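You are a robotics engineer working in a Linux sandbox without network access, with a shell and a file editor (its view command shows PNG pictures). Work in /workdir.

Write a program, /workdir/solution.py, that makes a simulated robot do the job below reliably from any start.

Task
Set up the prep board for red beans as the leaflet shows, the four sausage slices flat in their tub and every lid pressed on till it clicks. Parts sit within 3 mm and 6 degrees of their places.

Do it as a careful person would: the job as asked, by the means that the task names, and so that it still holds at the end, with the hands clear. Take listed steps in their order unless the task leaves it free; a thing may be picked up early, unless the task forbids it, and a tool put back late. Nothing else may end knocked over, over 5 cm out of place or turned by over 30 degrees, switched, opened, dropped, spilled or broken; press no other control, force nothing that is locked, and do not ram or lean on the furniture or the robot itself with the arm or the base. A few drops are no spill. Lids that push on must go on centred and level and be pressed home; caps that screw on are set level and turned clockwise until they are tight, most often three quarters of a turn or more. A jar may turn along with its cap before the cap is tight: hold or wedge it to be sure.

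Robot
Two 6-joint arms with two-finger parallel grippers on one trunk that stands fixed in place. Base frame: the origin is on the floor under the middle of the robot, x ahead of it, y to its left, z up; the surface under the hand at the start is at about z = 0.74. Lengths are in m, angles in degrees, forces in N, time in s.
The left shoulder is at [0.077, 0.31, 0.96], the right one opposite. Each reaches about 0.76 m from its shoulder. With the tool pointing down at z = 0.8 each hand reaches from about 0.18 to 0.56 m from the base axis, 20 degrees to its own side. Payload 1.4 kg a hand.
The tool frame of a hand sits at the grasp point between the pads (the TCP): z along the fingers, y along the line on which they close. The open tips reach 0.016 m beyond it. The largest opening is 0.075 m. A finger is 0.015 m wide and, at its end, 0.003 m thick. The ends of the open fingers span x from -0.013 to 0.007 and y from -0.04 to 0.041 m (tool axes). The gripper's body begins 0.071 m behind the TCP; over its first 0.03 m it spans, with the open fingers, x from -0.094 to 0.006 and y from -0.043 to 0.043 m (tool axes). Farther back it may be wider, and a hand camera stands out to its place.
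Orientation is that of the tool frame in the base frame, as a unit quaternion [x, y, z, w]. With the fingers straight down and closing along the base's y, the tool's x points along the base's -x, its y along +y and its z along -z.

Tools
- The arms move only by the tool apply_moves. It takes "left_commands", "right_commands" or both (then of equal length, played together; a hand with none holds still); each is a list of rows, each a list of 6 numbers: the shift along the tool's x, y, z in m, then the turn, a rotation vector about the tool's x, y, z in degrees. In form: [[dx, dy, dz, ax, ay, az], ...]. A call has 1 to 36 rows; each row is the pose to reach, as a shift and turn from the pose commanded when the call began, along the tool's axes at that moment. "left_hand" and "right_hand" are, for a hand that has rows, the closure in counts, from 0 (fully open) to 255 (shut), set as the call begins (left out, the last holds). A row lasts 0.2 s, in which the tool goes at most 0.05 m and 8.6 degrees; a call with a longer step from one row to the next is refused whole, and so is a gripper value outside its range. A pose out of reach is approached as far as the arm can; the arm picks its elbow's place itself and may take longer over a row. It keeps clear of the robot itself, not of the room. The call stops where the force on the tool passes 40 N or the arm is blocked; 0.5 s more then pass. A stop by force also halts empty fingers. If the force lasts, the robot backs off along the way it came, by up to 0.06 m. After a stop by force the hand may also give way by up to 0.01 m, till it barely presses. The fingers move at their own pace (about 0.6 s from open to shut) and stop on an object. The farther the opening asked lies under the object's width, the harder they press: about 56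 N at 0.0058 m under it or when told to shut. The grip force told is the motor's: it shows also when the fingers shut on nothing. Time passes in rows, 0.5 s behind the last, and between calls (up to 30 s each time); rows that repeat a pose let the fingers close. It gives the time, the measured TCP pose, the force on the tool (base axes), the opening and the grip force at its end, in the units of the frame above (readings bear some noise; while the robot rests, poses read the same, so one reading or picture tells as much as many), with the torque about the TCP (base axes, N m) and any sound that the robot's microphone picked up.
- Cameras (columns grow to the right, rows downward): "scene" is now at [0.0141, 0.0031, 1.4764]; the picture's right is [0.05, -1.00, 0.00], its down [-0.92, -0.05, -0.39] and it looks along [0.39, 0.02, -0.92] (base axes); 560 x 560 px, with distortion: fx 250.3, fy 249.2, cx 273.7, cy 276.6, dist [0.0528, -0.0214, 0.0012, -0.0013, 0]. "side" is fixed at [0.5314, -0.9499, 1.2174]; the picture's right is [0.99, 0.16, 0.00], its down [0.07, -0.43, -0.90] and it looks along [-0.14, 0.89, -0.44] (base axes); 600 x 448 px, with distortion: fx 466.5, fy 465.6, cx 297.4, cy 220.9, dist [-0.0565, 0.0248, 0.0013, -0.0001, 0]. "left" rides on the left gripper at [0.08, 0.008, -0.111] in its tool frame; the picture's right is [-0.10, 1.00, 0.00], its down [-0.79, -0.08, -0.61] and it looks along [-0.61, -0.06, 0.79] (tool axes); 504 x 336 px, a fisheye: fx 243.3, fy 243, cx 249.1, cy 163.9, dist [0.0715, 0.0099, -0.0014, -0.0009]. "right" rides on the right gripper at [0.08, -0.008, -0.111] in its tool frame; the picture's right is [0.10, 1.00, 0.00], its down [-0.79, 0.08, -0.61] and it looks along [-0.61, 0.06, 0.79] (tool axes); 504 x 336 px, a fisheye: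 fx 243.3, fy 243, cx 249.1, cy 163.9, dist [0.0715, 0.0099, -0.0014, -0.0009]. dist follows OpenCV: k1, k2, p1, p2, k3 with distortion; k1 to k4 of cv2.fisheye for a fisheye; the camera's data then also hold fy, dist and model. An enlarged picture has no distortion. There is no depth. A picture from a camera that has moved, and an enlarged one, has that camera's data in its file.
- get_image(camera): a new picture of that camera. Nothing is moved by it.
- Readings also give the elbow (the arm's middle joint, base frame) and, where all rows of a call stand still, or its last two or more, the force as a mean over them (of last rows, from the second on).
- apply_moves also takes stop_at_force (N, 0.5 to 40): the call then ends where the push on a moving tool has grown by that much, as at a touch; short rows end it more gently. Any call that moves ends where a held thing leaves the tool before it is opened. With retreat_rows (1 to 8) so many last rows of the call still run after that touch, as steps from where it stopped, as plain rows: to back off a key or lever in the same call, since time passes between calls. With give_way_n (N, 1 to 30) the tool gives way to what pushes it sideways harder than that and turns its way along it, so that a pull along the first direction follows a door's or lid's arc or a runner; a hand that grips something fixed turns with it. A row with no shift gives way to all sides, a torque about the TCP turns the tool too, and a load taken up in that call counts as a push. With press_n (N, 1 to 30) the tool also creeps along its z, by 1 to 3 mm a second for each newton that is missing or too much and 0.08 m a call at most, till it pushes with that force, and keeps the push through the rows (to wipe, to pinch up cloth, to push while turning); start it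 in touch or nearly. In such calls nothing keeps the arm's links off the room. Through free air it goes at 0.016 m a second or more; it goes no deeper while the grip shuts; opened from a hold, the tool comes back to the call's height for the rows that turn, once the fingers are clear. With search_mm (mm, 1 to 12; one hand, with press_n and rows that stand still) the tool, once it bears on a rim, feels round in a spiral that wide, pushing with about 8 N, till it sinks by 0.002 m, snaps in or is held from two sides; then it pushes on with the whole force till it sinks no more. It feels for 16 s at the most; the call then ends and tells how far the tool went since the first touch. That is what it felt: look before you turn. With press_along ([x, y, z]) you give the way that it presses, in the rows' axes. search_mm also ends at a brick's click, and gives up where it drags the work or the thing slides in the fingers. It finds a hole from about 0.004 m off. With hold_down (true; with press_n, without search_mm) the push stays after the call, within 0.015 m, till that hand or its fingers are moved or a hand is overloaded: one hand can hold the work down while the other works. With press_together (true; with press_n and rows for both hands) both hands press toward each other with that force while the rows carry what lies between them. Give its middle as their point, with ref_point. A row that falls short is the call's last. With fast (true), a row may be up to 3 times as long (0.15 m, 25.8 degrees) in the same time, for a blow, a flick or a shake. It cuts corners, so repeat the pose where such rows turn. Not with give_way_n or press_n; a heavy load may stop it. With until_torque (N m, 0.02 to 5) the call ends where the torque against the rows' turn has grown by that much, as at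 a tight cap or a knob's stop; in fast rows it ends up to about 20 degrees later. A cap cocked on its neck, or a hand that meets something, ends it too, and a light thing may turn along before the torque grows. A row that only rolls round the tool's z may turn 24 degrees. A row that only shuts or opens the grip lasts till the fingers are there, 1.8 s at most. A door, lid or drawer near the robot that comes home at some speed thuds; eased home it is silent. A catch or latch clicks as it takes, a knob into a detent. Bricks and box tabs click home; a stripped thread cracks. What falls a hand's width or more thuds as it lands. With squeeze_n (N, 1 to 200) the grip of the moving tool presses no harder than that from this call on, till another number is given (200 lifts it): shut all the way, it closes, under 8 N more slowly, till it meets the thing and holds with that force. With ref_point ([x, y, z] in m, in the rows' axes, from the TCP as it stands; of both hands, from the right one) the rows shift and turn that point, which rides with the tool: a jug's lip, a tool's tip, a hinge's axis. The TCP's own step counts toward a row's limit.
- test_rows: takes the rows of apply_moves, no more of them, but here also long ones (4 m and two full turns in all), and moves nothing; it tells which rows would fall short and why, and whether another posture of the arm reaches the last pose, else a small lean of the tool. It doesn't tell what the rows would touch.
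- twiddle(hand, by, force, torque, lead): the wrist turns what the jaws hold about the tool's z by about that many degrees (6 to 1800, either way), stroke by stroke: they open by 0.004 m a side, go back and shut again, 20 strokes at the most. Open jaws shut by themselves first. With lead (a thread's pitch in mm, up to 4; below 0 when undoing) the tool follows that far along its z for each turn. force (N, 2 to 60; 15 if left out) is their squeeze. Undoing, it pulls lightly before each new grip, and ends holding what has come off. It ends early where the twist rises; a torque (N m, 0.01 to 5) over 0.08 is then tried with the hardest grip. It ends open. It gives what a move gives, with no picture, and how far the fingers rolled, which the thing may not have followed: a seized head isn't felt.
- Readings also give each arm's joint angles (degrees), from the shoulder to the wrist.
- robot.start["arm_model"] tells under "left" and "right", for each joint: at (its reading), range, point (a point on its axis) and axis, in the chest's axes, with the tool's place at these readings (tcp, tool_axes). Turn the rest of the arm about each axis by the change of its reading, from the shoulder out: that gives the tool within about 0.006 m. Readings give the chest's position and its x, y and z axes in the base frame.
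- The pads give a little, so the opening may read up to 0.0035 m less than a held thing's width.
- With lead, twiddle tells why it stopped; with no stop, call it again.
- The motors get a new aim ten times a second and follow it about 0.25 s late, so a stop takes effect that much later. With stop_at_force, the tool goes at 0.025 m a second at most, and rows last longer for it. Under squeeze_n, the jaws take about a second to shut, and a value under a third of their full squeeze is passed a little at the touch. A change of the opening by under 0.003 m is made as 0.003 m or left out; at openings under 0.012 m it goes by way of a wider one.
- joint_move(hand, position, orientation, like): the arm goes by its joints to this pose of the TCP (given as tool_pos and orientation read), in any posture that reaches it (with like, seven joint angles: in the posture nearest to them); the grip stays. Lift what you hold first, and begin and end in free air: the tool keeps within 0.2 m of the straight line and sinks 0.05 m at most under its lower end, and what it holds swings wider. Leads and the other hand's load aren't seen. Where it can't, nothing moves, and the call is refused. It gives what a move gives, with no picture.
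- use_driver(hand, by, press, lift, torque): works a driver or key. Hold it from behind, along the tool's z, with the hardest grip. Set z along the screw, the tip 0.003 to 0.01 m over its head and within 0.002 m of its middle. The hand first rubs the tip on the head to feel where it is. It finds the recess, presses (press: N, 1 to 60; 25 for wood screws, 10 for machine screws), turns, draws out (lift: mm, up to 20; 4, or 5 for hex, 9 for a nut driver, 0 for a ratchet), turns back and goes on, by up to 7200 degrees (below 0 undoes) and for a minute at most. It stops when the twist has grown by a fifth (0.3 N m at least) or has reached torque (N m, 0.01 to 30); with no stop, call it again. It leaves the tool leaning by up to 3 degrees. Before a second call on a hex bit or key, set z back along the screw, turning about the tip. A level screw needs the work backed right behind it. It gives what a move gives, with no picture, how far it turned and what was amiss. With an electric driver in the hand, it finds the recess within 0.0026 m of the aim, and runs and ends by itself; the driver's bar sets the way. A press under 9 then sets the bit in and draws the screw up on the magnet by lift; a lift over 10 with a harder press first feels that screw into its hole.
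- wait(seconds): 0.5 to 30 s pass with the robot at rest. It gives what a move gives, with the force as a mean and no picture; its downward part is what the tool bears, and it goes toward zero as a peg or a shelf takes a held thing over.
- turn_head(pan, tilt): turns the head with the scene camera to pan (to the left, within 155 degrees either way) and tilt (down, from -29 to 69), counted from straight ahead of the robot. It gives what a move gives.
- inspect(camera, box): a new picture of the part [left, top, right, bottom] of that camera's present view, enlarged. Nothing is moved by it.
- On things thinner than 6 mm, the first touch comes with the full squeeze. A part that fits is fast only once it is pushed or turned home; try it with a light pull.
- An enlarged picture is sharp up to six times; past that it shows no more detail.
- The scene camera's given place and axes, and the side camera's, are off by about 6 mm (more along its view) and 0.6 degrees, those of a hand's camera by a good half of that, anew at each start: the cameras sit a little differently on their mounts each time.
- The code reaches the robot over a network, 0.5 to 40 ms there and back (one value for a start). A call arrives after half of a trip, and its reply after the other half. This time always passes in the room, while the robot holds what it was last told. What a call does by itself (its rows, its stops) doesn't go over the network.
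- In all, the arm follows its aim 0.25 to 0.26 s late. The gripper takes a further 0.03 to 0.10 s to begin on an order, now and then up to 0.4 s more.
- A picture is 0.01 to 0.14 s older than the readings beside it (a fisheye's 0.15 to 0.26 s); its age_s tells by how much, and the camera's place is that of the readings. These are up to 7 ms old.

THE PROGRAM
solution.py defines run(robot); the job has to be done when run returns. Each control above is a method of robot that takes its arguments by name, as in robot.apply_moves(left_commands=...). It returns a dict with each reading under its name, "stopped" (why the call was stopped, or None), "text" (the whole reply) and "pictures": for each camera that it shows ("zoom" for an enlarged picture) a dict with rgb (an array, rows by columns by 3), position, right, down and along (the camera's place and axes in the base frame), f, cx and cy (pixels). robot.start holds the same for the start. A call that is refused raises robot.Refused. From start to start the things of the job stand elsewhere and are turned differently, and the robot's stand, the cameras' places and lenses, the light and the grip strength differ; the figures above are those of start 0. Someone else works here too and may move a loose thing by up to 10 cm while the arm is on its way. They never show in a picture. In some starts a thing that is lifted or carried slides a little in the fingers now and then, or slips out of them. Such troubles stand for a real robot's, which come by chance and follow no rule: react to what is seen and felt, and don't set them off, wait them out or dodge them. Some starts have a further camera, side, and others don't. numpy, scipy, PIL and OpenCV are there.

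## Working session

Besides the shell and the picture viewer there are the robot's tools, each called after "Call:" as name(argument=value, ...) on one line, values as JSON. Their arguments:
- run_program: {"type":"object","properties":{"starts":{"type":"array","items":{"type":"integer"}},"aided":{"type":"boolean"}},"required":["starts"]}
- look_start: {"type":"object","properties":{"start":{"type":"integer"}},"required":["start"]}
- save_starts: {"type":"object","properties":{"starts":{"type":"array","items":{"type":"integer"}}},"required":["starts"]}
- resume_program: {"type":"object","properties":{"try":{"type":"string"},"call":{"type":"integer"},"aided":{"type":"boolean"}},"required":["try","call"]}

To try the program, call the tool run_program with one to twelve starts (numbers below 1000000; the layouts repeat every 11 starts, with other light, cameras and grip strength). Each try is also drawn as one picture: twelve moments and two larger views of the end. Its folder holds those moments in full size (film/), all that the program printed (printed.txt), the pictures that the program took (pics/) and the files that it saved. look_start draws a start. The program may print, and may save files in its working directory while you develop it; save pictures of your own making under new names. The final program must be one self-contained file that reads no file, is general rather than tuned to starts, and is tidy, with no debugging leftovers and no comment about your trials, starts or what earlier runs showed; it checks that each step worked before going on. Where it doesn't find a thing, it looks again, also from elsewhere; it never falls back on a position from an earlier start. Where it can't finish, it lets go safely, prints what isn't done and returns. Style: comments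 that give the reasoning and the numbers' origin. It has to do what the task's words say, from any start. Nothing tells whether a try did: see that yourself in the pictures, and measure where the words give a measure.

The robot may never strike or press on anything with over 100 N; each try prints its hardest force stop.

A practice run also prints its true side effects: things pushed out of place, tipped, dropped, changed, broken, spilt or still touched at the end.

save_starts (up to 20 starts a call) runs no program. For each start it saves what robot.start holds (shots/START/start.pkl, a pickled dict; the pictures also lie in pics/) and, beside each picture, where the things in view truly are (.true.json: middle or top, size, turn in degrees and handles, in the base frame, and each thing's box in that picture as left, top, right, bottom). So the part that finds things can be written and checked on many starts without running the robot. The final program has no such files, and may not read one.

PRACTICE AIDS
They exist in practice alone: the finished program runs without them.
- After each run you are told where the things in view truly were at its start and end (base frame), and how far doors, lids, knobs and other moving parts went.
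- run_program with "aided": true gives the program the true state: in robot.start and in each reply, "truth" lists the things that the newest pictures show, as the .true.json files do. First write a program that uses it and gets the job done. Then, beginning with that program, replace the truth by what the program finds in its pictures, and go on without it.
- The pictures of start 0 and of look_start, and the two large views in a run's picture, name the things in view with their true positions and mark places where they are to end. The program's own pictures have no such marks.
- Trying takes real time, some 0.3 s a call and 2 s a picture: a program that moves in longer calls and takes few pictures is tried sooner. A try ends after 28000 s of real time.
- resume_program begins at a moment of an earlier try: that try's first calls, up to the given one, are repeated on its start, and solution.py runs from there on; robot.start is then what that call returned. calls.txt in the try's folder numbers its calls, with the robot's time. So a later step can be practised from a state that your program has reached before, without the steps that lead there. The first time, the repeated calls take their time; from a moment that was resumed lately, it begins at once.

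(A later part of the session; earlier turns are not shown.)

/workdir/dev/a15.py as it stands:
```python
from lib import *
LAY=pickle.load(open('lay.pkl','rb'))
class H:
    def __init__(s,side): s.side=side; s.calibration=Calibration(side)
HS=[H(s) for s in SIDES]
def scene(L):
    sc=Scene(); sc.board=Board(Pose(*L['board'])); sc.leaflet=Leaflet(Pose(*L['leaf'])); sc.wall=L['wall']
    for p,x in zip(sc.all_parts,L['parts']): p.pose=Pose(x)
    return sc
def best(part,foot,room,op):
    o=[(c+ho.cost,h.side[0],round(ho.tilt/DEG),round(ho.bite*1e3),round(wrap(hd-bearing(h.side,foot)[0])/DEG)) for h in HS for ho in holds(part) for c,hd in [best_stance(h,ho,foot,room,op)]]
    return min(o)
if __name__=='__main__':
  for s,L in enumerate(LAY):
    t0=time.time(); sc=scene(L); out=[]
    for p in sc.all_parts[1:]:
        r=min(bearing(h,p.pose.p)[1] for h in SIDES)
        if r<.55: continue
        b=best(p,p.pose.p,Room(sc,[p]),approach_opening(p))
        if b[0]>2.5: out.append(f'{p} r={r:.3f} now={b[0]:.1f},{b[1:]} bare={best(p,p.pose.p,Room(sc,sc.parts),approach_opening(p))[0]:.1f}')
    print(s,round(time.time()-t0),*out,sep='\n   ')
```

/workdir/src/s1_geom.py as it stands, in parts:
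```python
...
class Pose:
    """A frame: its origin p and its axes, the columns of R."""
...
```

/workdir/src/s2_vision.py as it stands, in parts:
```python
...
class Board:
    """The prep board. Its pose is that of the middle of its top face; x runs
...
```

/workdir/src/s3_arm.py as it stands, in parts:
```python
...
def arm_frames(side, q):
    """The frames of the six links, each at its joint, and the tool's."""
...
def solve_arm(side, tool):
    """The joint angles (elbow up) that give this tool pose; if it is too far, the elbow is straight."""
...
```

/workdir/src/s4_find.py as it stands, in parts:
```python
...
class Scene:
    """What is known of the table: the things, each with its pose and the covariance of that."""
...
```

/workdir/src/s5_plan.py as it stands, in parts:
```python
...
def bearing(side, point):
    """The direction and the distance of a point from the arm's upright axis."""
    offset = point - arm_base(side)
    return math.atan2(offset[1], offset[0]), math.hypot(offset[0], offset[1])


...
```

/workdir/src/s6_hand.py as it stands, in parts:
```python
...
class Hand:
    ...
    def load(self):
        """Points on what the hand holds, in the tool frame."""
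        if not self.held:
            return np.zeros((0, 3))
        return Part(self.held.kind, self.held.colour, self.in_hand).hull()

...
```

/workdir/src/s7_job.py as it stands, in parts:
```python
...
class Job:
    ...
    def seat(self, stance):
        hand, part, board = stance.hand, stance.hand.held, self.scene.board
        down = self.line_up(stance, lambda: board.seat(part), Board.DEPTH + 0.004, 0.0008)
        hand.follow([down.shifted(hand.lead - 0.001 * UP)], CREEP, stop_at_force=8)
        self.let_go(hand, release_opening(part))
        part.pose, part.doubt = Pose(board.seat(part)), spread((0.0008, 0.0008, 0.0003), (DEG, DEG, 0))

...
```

```bash
cd /workdir/dev; grep -c heard ../runs/013_start7/log.txt; cat > a19.py <<'E'
from lib import *
X=[];Y=[]
for f in ('010_start7','013_start7'):
  R=pickle.load(open(f'/workdir/runs/{f}/rec.pkl','rb'))
  for n,side,cp,cR,rp,rR,F,T,qa,st in R:
    if st: continue
    qc=solve_arm(side,Pose(cp,cR)); qr=solve_arm(side,Pose(rp,rR))
    fr=arm_frames(side,qr); ax=[2,1,1,1,0,2]
    tau=np.array([fr[j].R[:,ax[j]]@(np.cross(fr[6].p-fr[j].p,F)+np.array(T)) for j in range(6)])
    X.append(qr-qc);Y.append(tau)
    if F[2]>5: print(n,side,F,T,((qr-qc)/DEG).round(2),tau.round(2))
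X=np.array(X);Y=np.array(Y)
for j in range(6):
    k=(X[:,j]@Y[:,j])/(X[:,j]@X[:,j]); print(j,round(k,1),np.corrcoef(X[:,j],Y[:,j])[0,1].round(2))
L=pickle.load(open('lay.pkl','rb'))
for s,l in enumerate(L):
    b=Board(Pose(*l['board'])); sc=Scene()
    print(s,[ (min(round(bearing(h,b.seat(t))[1],2) for h in SIDES)) for t in sc.tubs],[ (min(round(bearing(h,b.seat(t))[1],2) for h in SIDES)) for t in sc.jars])
E
python3 a19.py
```

```text
0
92 left [ 1.6 -1.2  5.5] [0.1, 0.1, 0.0] [ 0.01 -0.67  0.46 -0.78 -1.53  0.02] [-0.02 -2.83 -1.81 -0.38 -0.15  0.07]
93 left [ 2.6 -1.8  6.7] [0.17, 0.12, -0.03] [ 0.06 -0.58  0.11 -0.7  -1.27  0.2 ] [ 0.01 -3.52 -2.38 -0.62 -0.24  0.14]
94 left [ 2.6 -1.9  9.5] [0.15, 0.08, -0.02] [ 0.04 -0.5  -0.23 -0.57 -1.46  0.17] [-0.02 -4.94 -3.17 -0.7  -0.3   0.14]
282 right [2.2 1.2 6.4] [-0.07, -0.05, 0.02] [ 0.05 -0.13 -0.76  1.07 -0.17 -0.01] [-0.2  -3.14 -2.06 -0.36  0.06  0.01]
283 right [-1.3 -0.5  6.3] [-0.11, -0.03, -0.01] [ 0.05 -0.08 -1.22  1.59 -0.23 -0.01] [ 0.19 -2.52 -0.92  0.59 -0.06 -0.01]
284 right [0.6 0.1 8.7] [-0.07, -0.03, 0.02] [ 0.07 -0.25 -1.14  1.68 -0.23  0.02] [-0.12 -3.86 -1.98  0.21 -0.01 -0.03]
285 right [ 2.   0.4 11.7] [0.03, 0.0, -0.03] [ 0.03 -0.49 -0.89  1.6  -0.33 -0.02] [-0.47 -5.39 -3.02 -0.04 -0.05  0.02]
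286 right [ 1.   1.3 11.5] [-0.01, -0.02, 0.02] [ 0.   -0.81 -0.25  1.13 -0.37  0.06] [ 0.18 -5.26 -2.91  0.01 -0.23  0.02]
287 right [-0.9 -1.7 12.1] [-0.07, 0.01, -0.03] [ 0.02 -0.72 -0.69  1.57 -0.43 -0.03] [-0.36 -4.97 -2.02  0.91 -0.01 -0.04]
288 right [-1.  -0.9  8.9] [0.0, -0.02, -0.02] [-0.07 -0.46 -0.82  1.53 -0.49 -0.01] [-0.04 -3.7  -1.51  0.63 -0.11 -0.01]
289 right [ 2.   0.5 14.6] [-0.01, 0.02, 0.02] [-0.05 -0.86 -0.42  1.38 -0.53  0.01] [-0.39 -6.63 -3.62  0.08 -0.1  -0.02]
290 right [ 1.2 -1.1 16.1] [0.07, 0.01, -0.03] [ 0.12 -0.92 -0.47  1.49 -0.53  0.06] [-0.77 -7.1  -3.52  0.47 -0.06 -0.03]
291 right [ 0.5  0.1 16.6] [0.08, 0.05, 0.03] [ 0.08 -1.12 -0.3   1.46 -0.63  0.03] [-0.08 -7.32 -3.66  0.46 -0.33 -0.03]
292 right [-1.2 -1.2  7. ] [0.01, 0.04, 0.02] [ 0.06 -0.55 -0.06  0.65 -0.63  0.01] [-0.05 -2.76 -0.95  0.68 -0.11 -0.06]
293 right [-0.7 -0.9  8.5] [0.03, 0.03, 0.02] [ 0.07 -0.51 -0.5   1.22 -0.59  0.02] [-0.09 -3.53 -1.45  0.58 -0.14 -0.05]
294 right [-2.1 -1.2 10.7] [0.03, -0.02, 0.0] [ 0.   -0.67 -0.55  1.42 -0.59  0.07] [ 0.19 -4.32 -1.57  0.93 -0.25 -0.04]
295 right [ 0.9  0.9 13.5] [0.12, -0.02, 0.02] [ 0.05 -0.89 -0.44  1.46 -0.69 -0.  ] [ 0.07 -6.18 -3.3   0.09 -0.33  0.01]
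0 12.4 0.12
1 90.7 0.44
2 19.6 0.23
3 1.5 -0.05
4 4.2 0.22
5 2.8 0.28
0 [0.49, 0.51, 0.53, 0.57] [0.41, 0.43, 0.46, 0.5]
1 [0.54, 0.56, 0.58, 0.61] [0.47, 0.48, 0.51, 0.55]
2 [0.56, 0.49, 0.42, 0.35] [0.56, 0.49, 0.43, 0.38]
3 [0.38, 0.44, 0.5, 0.56] [0.37, 0.44, 0.51, 0.58]
4 [0.37, 0.44, 0.51, 0.58] [0.39, 0.44, 0.51, 0.57]
5 [0.41, 0.43, 0.46, 0.5] [0.4, 0.48, 0.53, 0.57]
6 [0.58, 0.54, 0.52, 0.5] [0.51, 0.47, 0.44, 0.43]
7 [0.56, 0.5, 0.44, 0.38] [0.52, 0.45, 0.39, 0.33]
8 [0.55, 0.48, 0.41, 0.34] [0.53, 0.45, 0.37, 0.3]
9 [0.58, 0.54, 0.51, 0.49] [0.52, 0.47, 0.44, 0.41]
10 [0.5, 0.52, 0.55, 0.57] [0.42, 0.45, 0.49, 0.5]
```

```bash
cd /workdir; awk -F'[][]' '($2>=97 && $2<=110)|| ($2>=136 && $2<=146)' runs/013_start7/log.txt | cut -c1-220; sed -n 98,104p runs/013_start7/calls.txt; python3 - <<'E'
import pickle,numpy as np
f=open('/workdir/runs/013_start7/views.pkl','rb')
while True:
    try: s=pickle.load(f)
    except EOFError: break
    if s['n'] in(102,109,116,138): print(s['n'],s['reading'][0],np.round(s['cal'][0][:6]*57.3,2),np.round(s['cal'][0][6:]*1e3,1),[t['centre'] for t in s['truth'] if 'slice' in t['name']])
E
```

```text
[97]   l send n=1 t=167.1 {'pace': 0.003, 'stop_at_force': 8} op=None z=0.8028 err=[0.2, -0.3, 1.0, -0.1, -0.1, -0.0] F=[1.4, -0.5, 0.9] w=0.0536 g=9.4 
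[98]   l send n=0 t=168.6 {'rest': 4} op=0.063 z=0.8019 err=[-0.1, 0.9, -0.0, -0.1, -0.0, 0.1] F=[-0.1, 0.5, 0.4] w=0.0625 g=0.0 
[98] TAKE sausage slice right tilt 10 bite 1 rel -10 at [ 0.5066 -0.4874  0.74  ] r=0.484 cost 0.1
[99]   l send n=5 t=171.8 {'pace': 0.035, 'rest': 0} op=None z=0.8478 err=[0.2, -0.9, -1.7, -0.1, -0.1, -0.0] F=[-0.3, -0.9, 0.1] w=0.0625 g=0.0 
[100]   l send n=17 t=176.1 {'pace': 0.035, 'rest': 2} op=None z=1.3121 err=[1.3, 0.2, 2.2, -0.2, -0.3, -0.1] F=[-0.3, 0.0, -0.8] w=0.0625 g=0.1 
[101]   r send n=15 t=180.1 {'pace': 0.035, 'rest': 2} op=0.055999999999999994 z=0.8467 err=[-2.5, 0.1, -2.1, 0.0, 0.8, 0.4] F=[1.5, -0.8, -0.1] w=0.0566 g=0.1 
[102]   view (0.59, 183) corr [10.5, -3.1, 15.2, -0.9, -2.5, -0.6] {'sausage slice': 0.31}
[102]    target sausage slice | est-true [3.0, 0.9, -0.0] tilt 0
[103]   r send n=15 t=184.3 {'pace': 0.035, 'rest': 2} op=None z=1.3096 err=[-0.2, -0.4, -0.4, 0.2, 0.2, -0.1] F=[0.4, -0.6, 0.3] w=0.0566 g=0.1 
[107] SURVEY 17 missing []
[107] TAKE sausage slice right tilt 10 bite 1 rel -10 at [ 0.5066 -0.4874  0.74  ] r=0.484 cost 0.1
[108]   r send n=15 t=190.3 {'pace': 0.035, 'rest': 2} op=0.055999999999999994 z=0.8518 err=[-0.6, -0.1, 2.9, -0.4, 0.0, 0.1] F=[0.2, 0.2, 0.4] w=0.0566 g=0.0 
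[109]   view None corr [-4.6, -1.5, -1.7, -0.6, 0.4, 0.6] 
[109]    target sausage slice | est-true [3.0, 0.9, -0.0] tilt 0
[110]   r send n=15 t=194.7 {'pace': 0.035, 'rest': 2} op=None z=1.3067 err=[-0.9, 1.0, -3.2, 0.1, 0.5, -0.2] F=[0.7, 0.7, -1.0] w=0.0566 g=0.1 
[136] SURVEY 17 missing []
[136] TAKE sausage slice right tilt 10 bite 1 rel -10 at [ 0.5066 -0.4874  0.74  ] r=0.484 cost 0.1
[137]   r send n=15 t=233.7 {'pace': 0.035, 'rest': 2} op=0.055999999999999994 z=0.8517 err=[-1.7, 0.8, 2.8, -0.4, 0.1, 0.3] F=[-0.1, -0.3, 0.4] w=0.0566 g=0.1 
[138]   view (0.87, 277) corr [0.2, 0.3, -2.0, 0.4, 0.1, -0.1] {'sausage slice': 0.97}
[138]    target sausage slice | est-true [7.3, -4.5, -0.0] tilt 0
[139]   r send n=1 t=236.3 {'pace': 0.01, 'rest': 2} op=None z=0.7806 err=[0.1, 0.1, 0.2, -0.1, 0.2, -0.1] F=[-2.2, 1.4, 0.8] w=0.0566 g=0.0 
[140]   view (0.86, 142) corr [0.7, -0.1, -5.9, 0.4, 0.2, 0.1] {'sausage slice': 0.81}
[140]    target sausage slice | est-true [8.7, -5.1, -0.0] tilt 0
[141]   r send n=1 t=237.7 {'pace': 0.01, 'rest': 2} op=None z=0.7782 err=[-1.0, 1.0, -2.2, 0.1, -0.0, -0.1] F=[-0.1, 0.3, -0.9] w=0.0566 g=0.0 
[142]   view (0.88, 146) corr [0.9, -0.1, -1.5, 0.1, 0.1, -0.0] {'sausage slice': 0.85}
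[142]    target sausage slice | est-true [8.8, -5.0, -0.0] tilt 0
[143]   r send n=1 t=239.1 {'pace': 0.01, 'rest': 2} op=None z=0.7758 err=[-0.2, 0.4, 2.0, 0.1, -0.1, -0.2] F=[-2.6, 1.1, 0.6] w=0.0566 g=0.1 
[144]   r send n=1 t=240.2 {'pace': 0.01, 'rest': 2} op=None z=0.7740 err=[0.4, 0.7, 2.1, 0.0, -0.2, -0.1] F=[0.0, -0.6, -0.4] w=0.0566 g=0.0 
[145]   r send n=1 t=241.8 {'pace': 0.005, 'rest': 2, 'stop_at_force': 8} op=None z=0.7613 err=[0.6, 0.7, 1.9, 0.2, -0.1, -0.1] F=[-1.5, 1.2, -0.1] w=0.0566 g=0.0 
[146]   r send n=0 t=245.1 {'rest': 7, 'squeeze_n': 4} op=0 z=0.7609 err=[0.9, 0.7, 1.5, 0.2, -0.1, -0.1] F=[0.9, -0.3, 2.1] w=0.0363 g=2.7 
[146] FILL_IN right tilt 10 bite 1 rel -20 at [ 0.3095 -0.013   0.805 ] r=0.380 cost 0.3
98 168.6 s apply_moves
99 171.8 s apply_moves
100 176.1 s apply_moves
101 180.1 s apply_moves
102 180.1 s get_image
103 184.3 s apply_moves
104 184.3 s get_image
102 [ 0.5254 -0.4838  0.8413] [-0.53 -0.34 -0.39 -1.84 -0.47 -0.4 ] [  0.2  -0.1   2.5   2.  -27.9   3.1  -1.3  -5.4  -5.7   0.1  -0.4  -0.5
  -0.2  -0.4   0.3] [[0.523, -0.488, 0.746], [0.29, -0.276, 0.746], [0.442, -0.305, 0.75], [0.431, -0.125, 0.746]]
109 [ 0.5126 -0.4776  0.8274] [ 0.25 -0.85 -1.1  -2.39 -1.7   0.89] [ -0.    1.4  10.9   4.7 -24.5  -6.2   2.2 -38.1  -3.4   2.6  -1.9   4.4
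   2.5 -13.   -5.1] [[0.523, -0.488, 0.746], [0.29, -0.276, 0.746], [0.442, -0.305, 0.75], [0.431, -0.125, 0.746]]
116 [ 0.5118 -0.4781  0.8276] [ 0.25 -0.85 -1.1  -2.39 -1.7   0.89] [ -0.    1.4  10.9   4.7 -24.5  -6.2   2.2 -38.1  -3.4   2.5  -1.9   4.4
   2.5 -12.9  -5.1] [[0.523, -0.488, 0.746], [0.29, -0.276, 0.746], [0.442, -0.305, 0.75], [0.431, -0.125, 0.746]]
138 [ 0.5199 -0.4795  0.8387] [ 0.03 -0.68  0.52 -3.18 -0.99  0.34] [ -0.4   0.9  -1.3   3.1 -24.6  -2.4   6.3 -24.2   0.5  -1.5  -1.4  -1.6
  -3.9  11.1   3.7] [[0.523, -0.488, 0.746], [0.29, -0.276, 0.746], [0.442, -0.305, 0.75], [0.431, -0.125, 0.746]]
```

```bash
cd /workdir/dev; cat a16.py; cat x2.py | head -60; cat o0.txt o1.txt | cut -c1-330 | head -60
```

```text
from a15 import *
def desc(st): return f"{st.hand.side[0]}{round(st.hold.tilt/DEG)}/{round(wrap(st.heading-bearing(st.hand.side,st.foot)[0])/DEG)}"
def sim(sc):
    out=[]
    def do(p,goal,host=None):
        t=str(p)[:1]+p.kind[0].upper()+':'
        for k in range(4):
            m=plan_move(HS,sc,p,goal,host)
            if not m: t+='FAIL'; p.pose=Pose(goal); break
            t+=desc(m[0])+'>'+desc(m[1]).split('/')[1]+' '; p.pose=Pose(m[1].foot)
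            if m[1].foot is goal: break
        out.append(t)
    for p in sc.tubs: do(p,sc.board.seat(p))
    for p in sc.slices: do(p,sc.tubs[3].top-UP*.003,sc.tubs[3]); p.pose=Pose(sc.tubs[3].pose.p)
    for p,t in zip(sc.lids,sc.tubs): do(p,t.top-UP*.012,t)
    for p in sc.jars: do(p,sc.board.seat(p))
    return out
if __name__=='__main__':
  for s,L in enumerate(LAY):
    if s%2!=int(sys.argv[1]): continue
    t0=time.time(); o=sim(scene(L)); print(s,round(time.time()-t0),'|'.join(o),flush=True)
def touch(h,pose,depth=.008,force=3):
    f0=h.force.copy()
    for k in range(int(depth/.001)):
        h.follow([pose.shifted(-UP*.001*k)],rest=1)
        if (h.force-f0)[2]>force: break
    return pose.shifted(-UP*.001*k)
def eye(h,sc,part,name):
    az,r=bearing(h.side,part.pose.p); R=tool_axes(az,(10 if r<.5 else 30)*DEG)
    go(h,Pose(part.top+UP*.06,R),rest=2); p0=part.pose.p.copy()
    v=h.picture(part.middle,150); T=table_tone
    part.doubt=on_table(.003); f=h.place_view(v,sc,part.middle)
    if f is None or f.support[part]<.5:
        c=[Part(part.kind,part.colour,Pose(p0+rot_z(az)[:,0]*d)) for d in np.arange(-.04,.011,.005)]
        best=max(c,key=lambda q:Fit(v,{q:on_table(.005)},[]).support[q]); part.pose=best.pose
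    save(v,[part],sc.things,name); print(name,'moved',np.round((part.pose.p-p0)@rot_z(az)*1e3,1))
    return az
def run(robot):
    H,sc=setup(robot,['right']); h=H['right']
    lid=sc.lids[2]; sl=min(sc.slices,key=lambda s:norm(s.pose.p-(.516,-.517,.74))); 
    for name,part in (('lid',sc.lids[0]),('slice',sl)):
        for roll,tilt,force in ((90,60,2.5),(90,60,6),(0,48,2.5)):
            az=eye(h,sc,part,f'{name}{roll}_{force}a'); out=rot_z(az)[:,0]
            R=tool_axes(az,tilt*DEG)@rot_z(-roll*DEG)
            tip=np.array([.007 if roll==0 else 0,0,.016]); at=part.top-out*part.radius*.2
            P=Pose(at-R@tip,R)
            a,b=h.pose,P.shifted(UP*.05)
            h.follow([a.toward(b,s) for s in np.linspace(.2,1,5)],opening=0); h.follow([P.shifted(UP*.008)],pace=GENTLE,rest=2)
            P=touch(h,P.shifted(UP*.007),.014,force); rep(h,'touch'); print('   tip above top',round((h.pose.world(tip)[2]-part.top[2])*1e3,1))
            h.follow([P.shifted(-out*.012)],pace=CREEP); rep(h,'pulled')
            h.follow([P.shifted(-out*.012+UP*.05)],pace=GENTLE); h.grip(.075)
            az,r=bearing(h.side,part.pose.p); a,b=h.pose,Pose(part.top+UP*.06,tool_axes(az,30*DEG)); h.follow([a.toward(b,s) for s in np.linspace(.2,1,5)])
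        eye(h,sc,part,f'{name}end')
0 27 yT:l18/-10>0 |gT:l42/-20>20 |wT:l38/0>-40 |rT:l38/0>-30 |sS:l29/10>-20 |sS:r42/20>20 |sS:r29/20>10 |sS:l29/0>-20 |yL:r24/0>0 l10/0>60 |gL:r24/0>10 l18/0>-50 |wL:r38/0>10 |rL:r29/0>20 |oJ:l10/20>10 |bJ:l10/-10>20 |yJ:l0/0>-60 |bJ:l34/10>0 
2 29 yT:l34/40>0 |gT:r24/10>0 |wT:l46/10>10 |rT:l0/-10>60 |sS:r0/-100>-20 |sS:r24/0>0 |sS:r42/10>10 |sS:r0/30>-20 |yL:r29/-10>0 |gL:r55/0>0 |wL:r0/0>-30 |rL:r0/-40>-40 |oJ:l24/0>10 |bJ:l58/10>0 |yJ:l46/0>0 |bJ:l29/0>-10 
4 26 yT:l0/-10>0 |gT:l0/0>0 |wT:l29/-10>0 |rT:l49/0>0 |sS:r38/0>-10 |sS:l34/0>10 |sS:r38/0>-10 |sS:r38/10>-10 |yL:r0/50>-50 |gL:r34/0>-30 |wL:r52/0>-20 |rL:r38/0>-10 |oJ:l0/70>0 |bJ:l10/-30>-10 |yJ:l24/-60>-20 |bJ:l38/0>20 
6 24 yT:l29/20>0 |gT:l38/0>0 |wT:r34/0>40 |rT:r24/0>-50 |sS:r18/10>0 |sS:r18/-30>0 |sS:r18/40>0 |sS:r-12/-60>-110 |yL:r29/40>10 |gL:r29/0>40 |wL:r18/0>50 |rL:r34/20>50 |oJ:l42/0>0 |bJ:l49/0>-20 |yJ:r38/0>0 |bJ:r10/-10>-10 
8 35 yT:l61/0>0 l24/10>0 |gT:l34/-10>0 |wT:l0/-10>30 |rT:l0/-20>40 |sS:r0/-70>-40 |sS:r52/30>0 |sS:r0/40>-40 |sS:r0/30>-40 |yL:r46/0>-20 |gL:r34/10>-30 |wL:r10/0>-50 |rL:r46/0>0 |oJ:l42/0>10 |bJ:l0/0>10 |yJ:l0/-40>20 |bJ:l38/-10>-30 
10 30 yT:l46/-10>0 |gT:l18/0>-30 |wT:l34/-20>-30 |rT:l34/20>-20 |sS:r29/-60>20 |sS:r29/0>20 |sS:r29/-30>20 |sS:r29/-20>20 |yL:r38/-10>10 l0/-40>110 |gL:r29/0>0 l18/-30>-40 |wL:r38/-10>20 |rL:r46/0>40 |oJ:l58/0>0 |bJ:l10/10>20 |yJ:l24/0>20 |bJ:l24/0>20 
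1 25 yT:l24/-10>0 |gT:l24/-10>-20 |wT:l38/10>-40 |rT:r38/0>0 |sS:l38/-20>-10 |sS:l42/10>-10 |sS:r42/0>20 |sS:l38/0>-10 |yL:r42/10>0 l24/-10>30 |gL:r38/-10>0 l24/0>0 |wL:FAIL|rL:r42/0>20 |oJ:l10/-10>10 |bJ:l10/-60>20 |yJ:l18/0>20 |bJ:r58/0>0 
3 29 yT:l42/0>0 |gT:l0/-10>0 |wT:l34/0>10 |rT:l29/-10>0 |sS:r38/-10>-10 |sS:r38/-20>-10 |sS:r38/10>-10 |sS:r46/10>0 |yL:r34/0>-10 |gL:r52/0>-30 |wL:r24/0>-20 |rL:l29/10>10 |oJ:l0/0>0 |bJ:l46/-10>-40 |yJ:l24/-20>-10 |bJ:r29/-20>-10 
5 38 yT:l38/10>0 |gT:l0/-110>30 |wT:l10/20>20 |rT:l0/-10>100 |sS:r24/10>20 l18/-50>20 |sS:r24/0>10 l18/0>20 |sS:l38/0>20 |sS:r24/10>20 l18/-50>20 |yL:r42/10>0 |gL:r18/30>0 |wL:r29/0>0 |rL:r34/0>-10 l18/-50>30 |oJ:l10/20>0 |bJ:l18/-30>0 |yJ:l55/0>-20 |bJ:l29/-20>0 
7 30 yT:l38/0>0 |gT:l0/0>-100 |wT:r0/-110>-30 |rT:l29/10>10 |sS:r0/-50>-20 |sS:r0/0>-20 |sS:r0/-20>-20 |sS:r0/50>-20 |yL:r34/0>-10 |gL:r49/-10>0 |wL:r0/0>-30 |rL:r24/0>-10 |oJ:l18/0>20 |bJ:l24/10>-30 |yJ:l10/0>30 |bJ:l0/30>40 
9 31 yT:l34/-20>0 |gT:l10/20>-10 r24/40>40 |wT:r18/10>50 |rT:r34/0>40 |sS:r55/10>0 |sS:r0/-30>-110 |sS:r0/30>-110 |sS:r0/40>-110 |yL:r34/-20>30 |gL:r24/20>40 |wL:r42/0>40 |rL:FAIL|oJ:l18/-40>20 |bJ:l29/-10>10 |yJ:l38/20>0 |bJ:l0/0>-10 r10/10>-10 
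```

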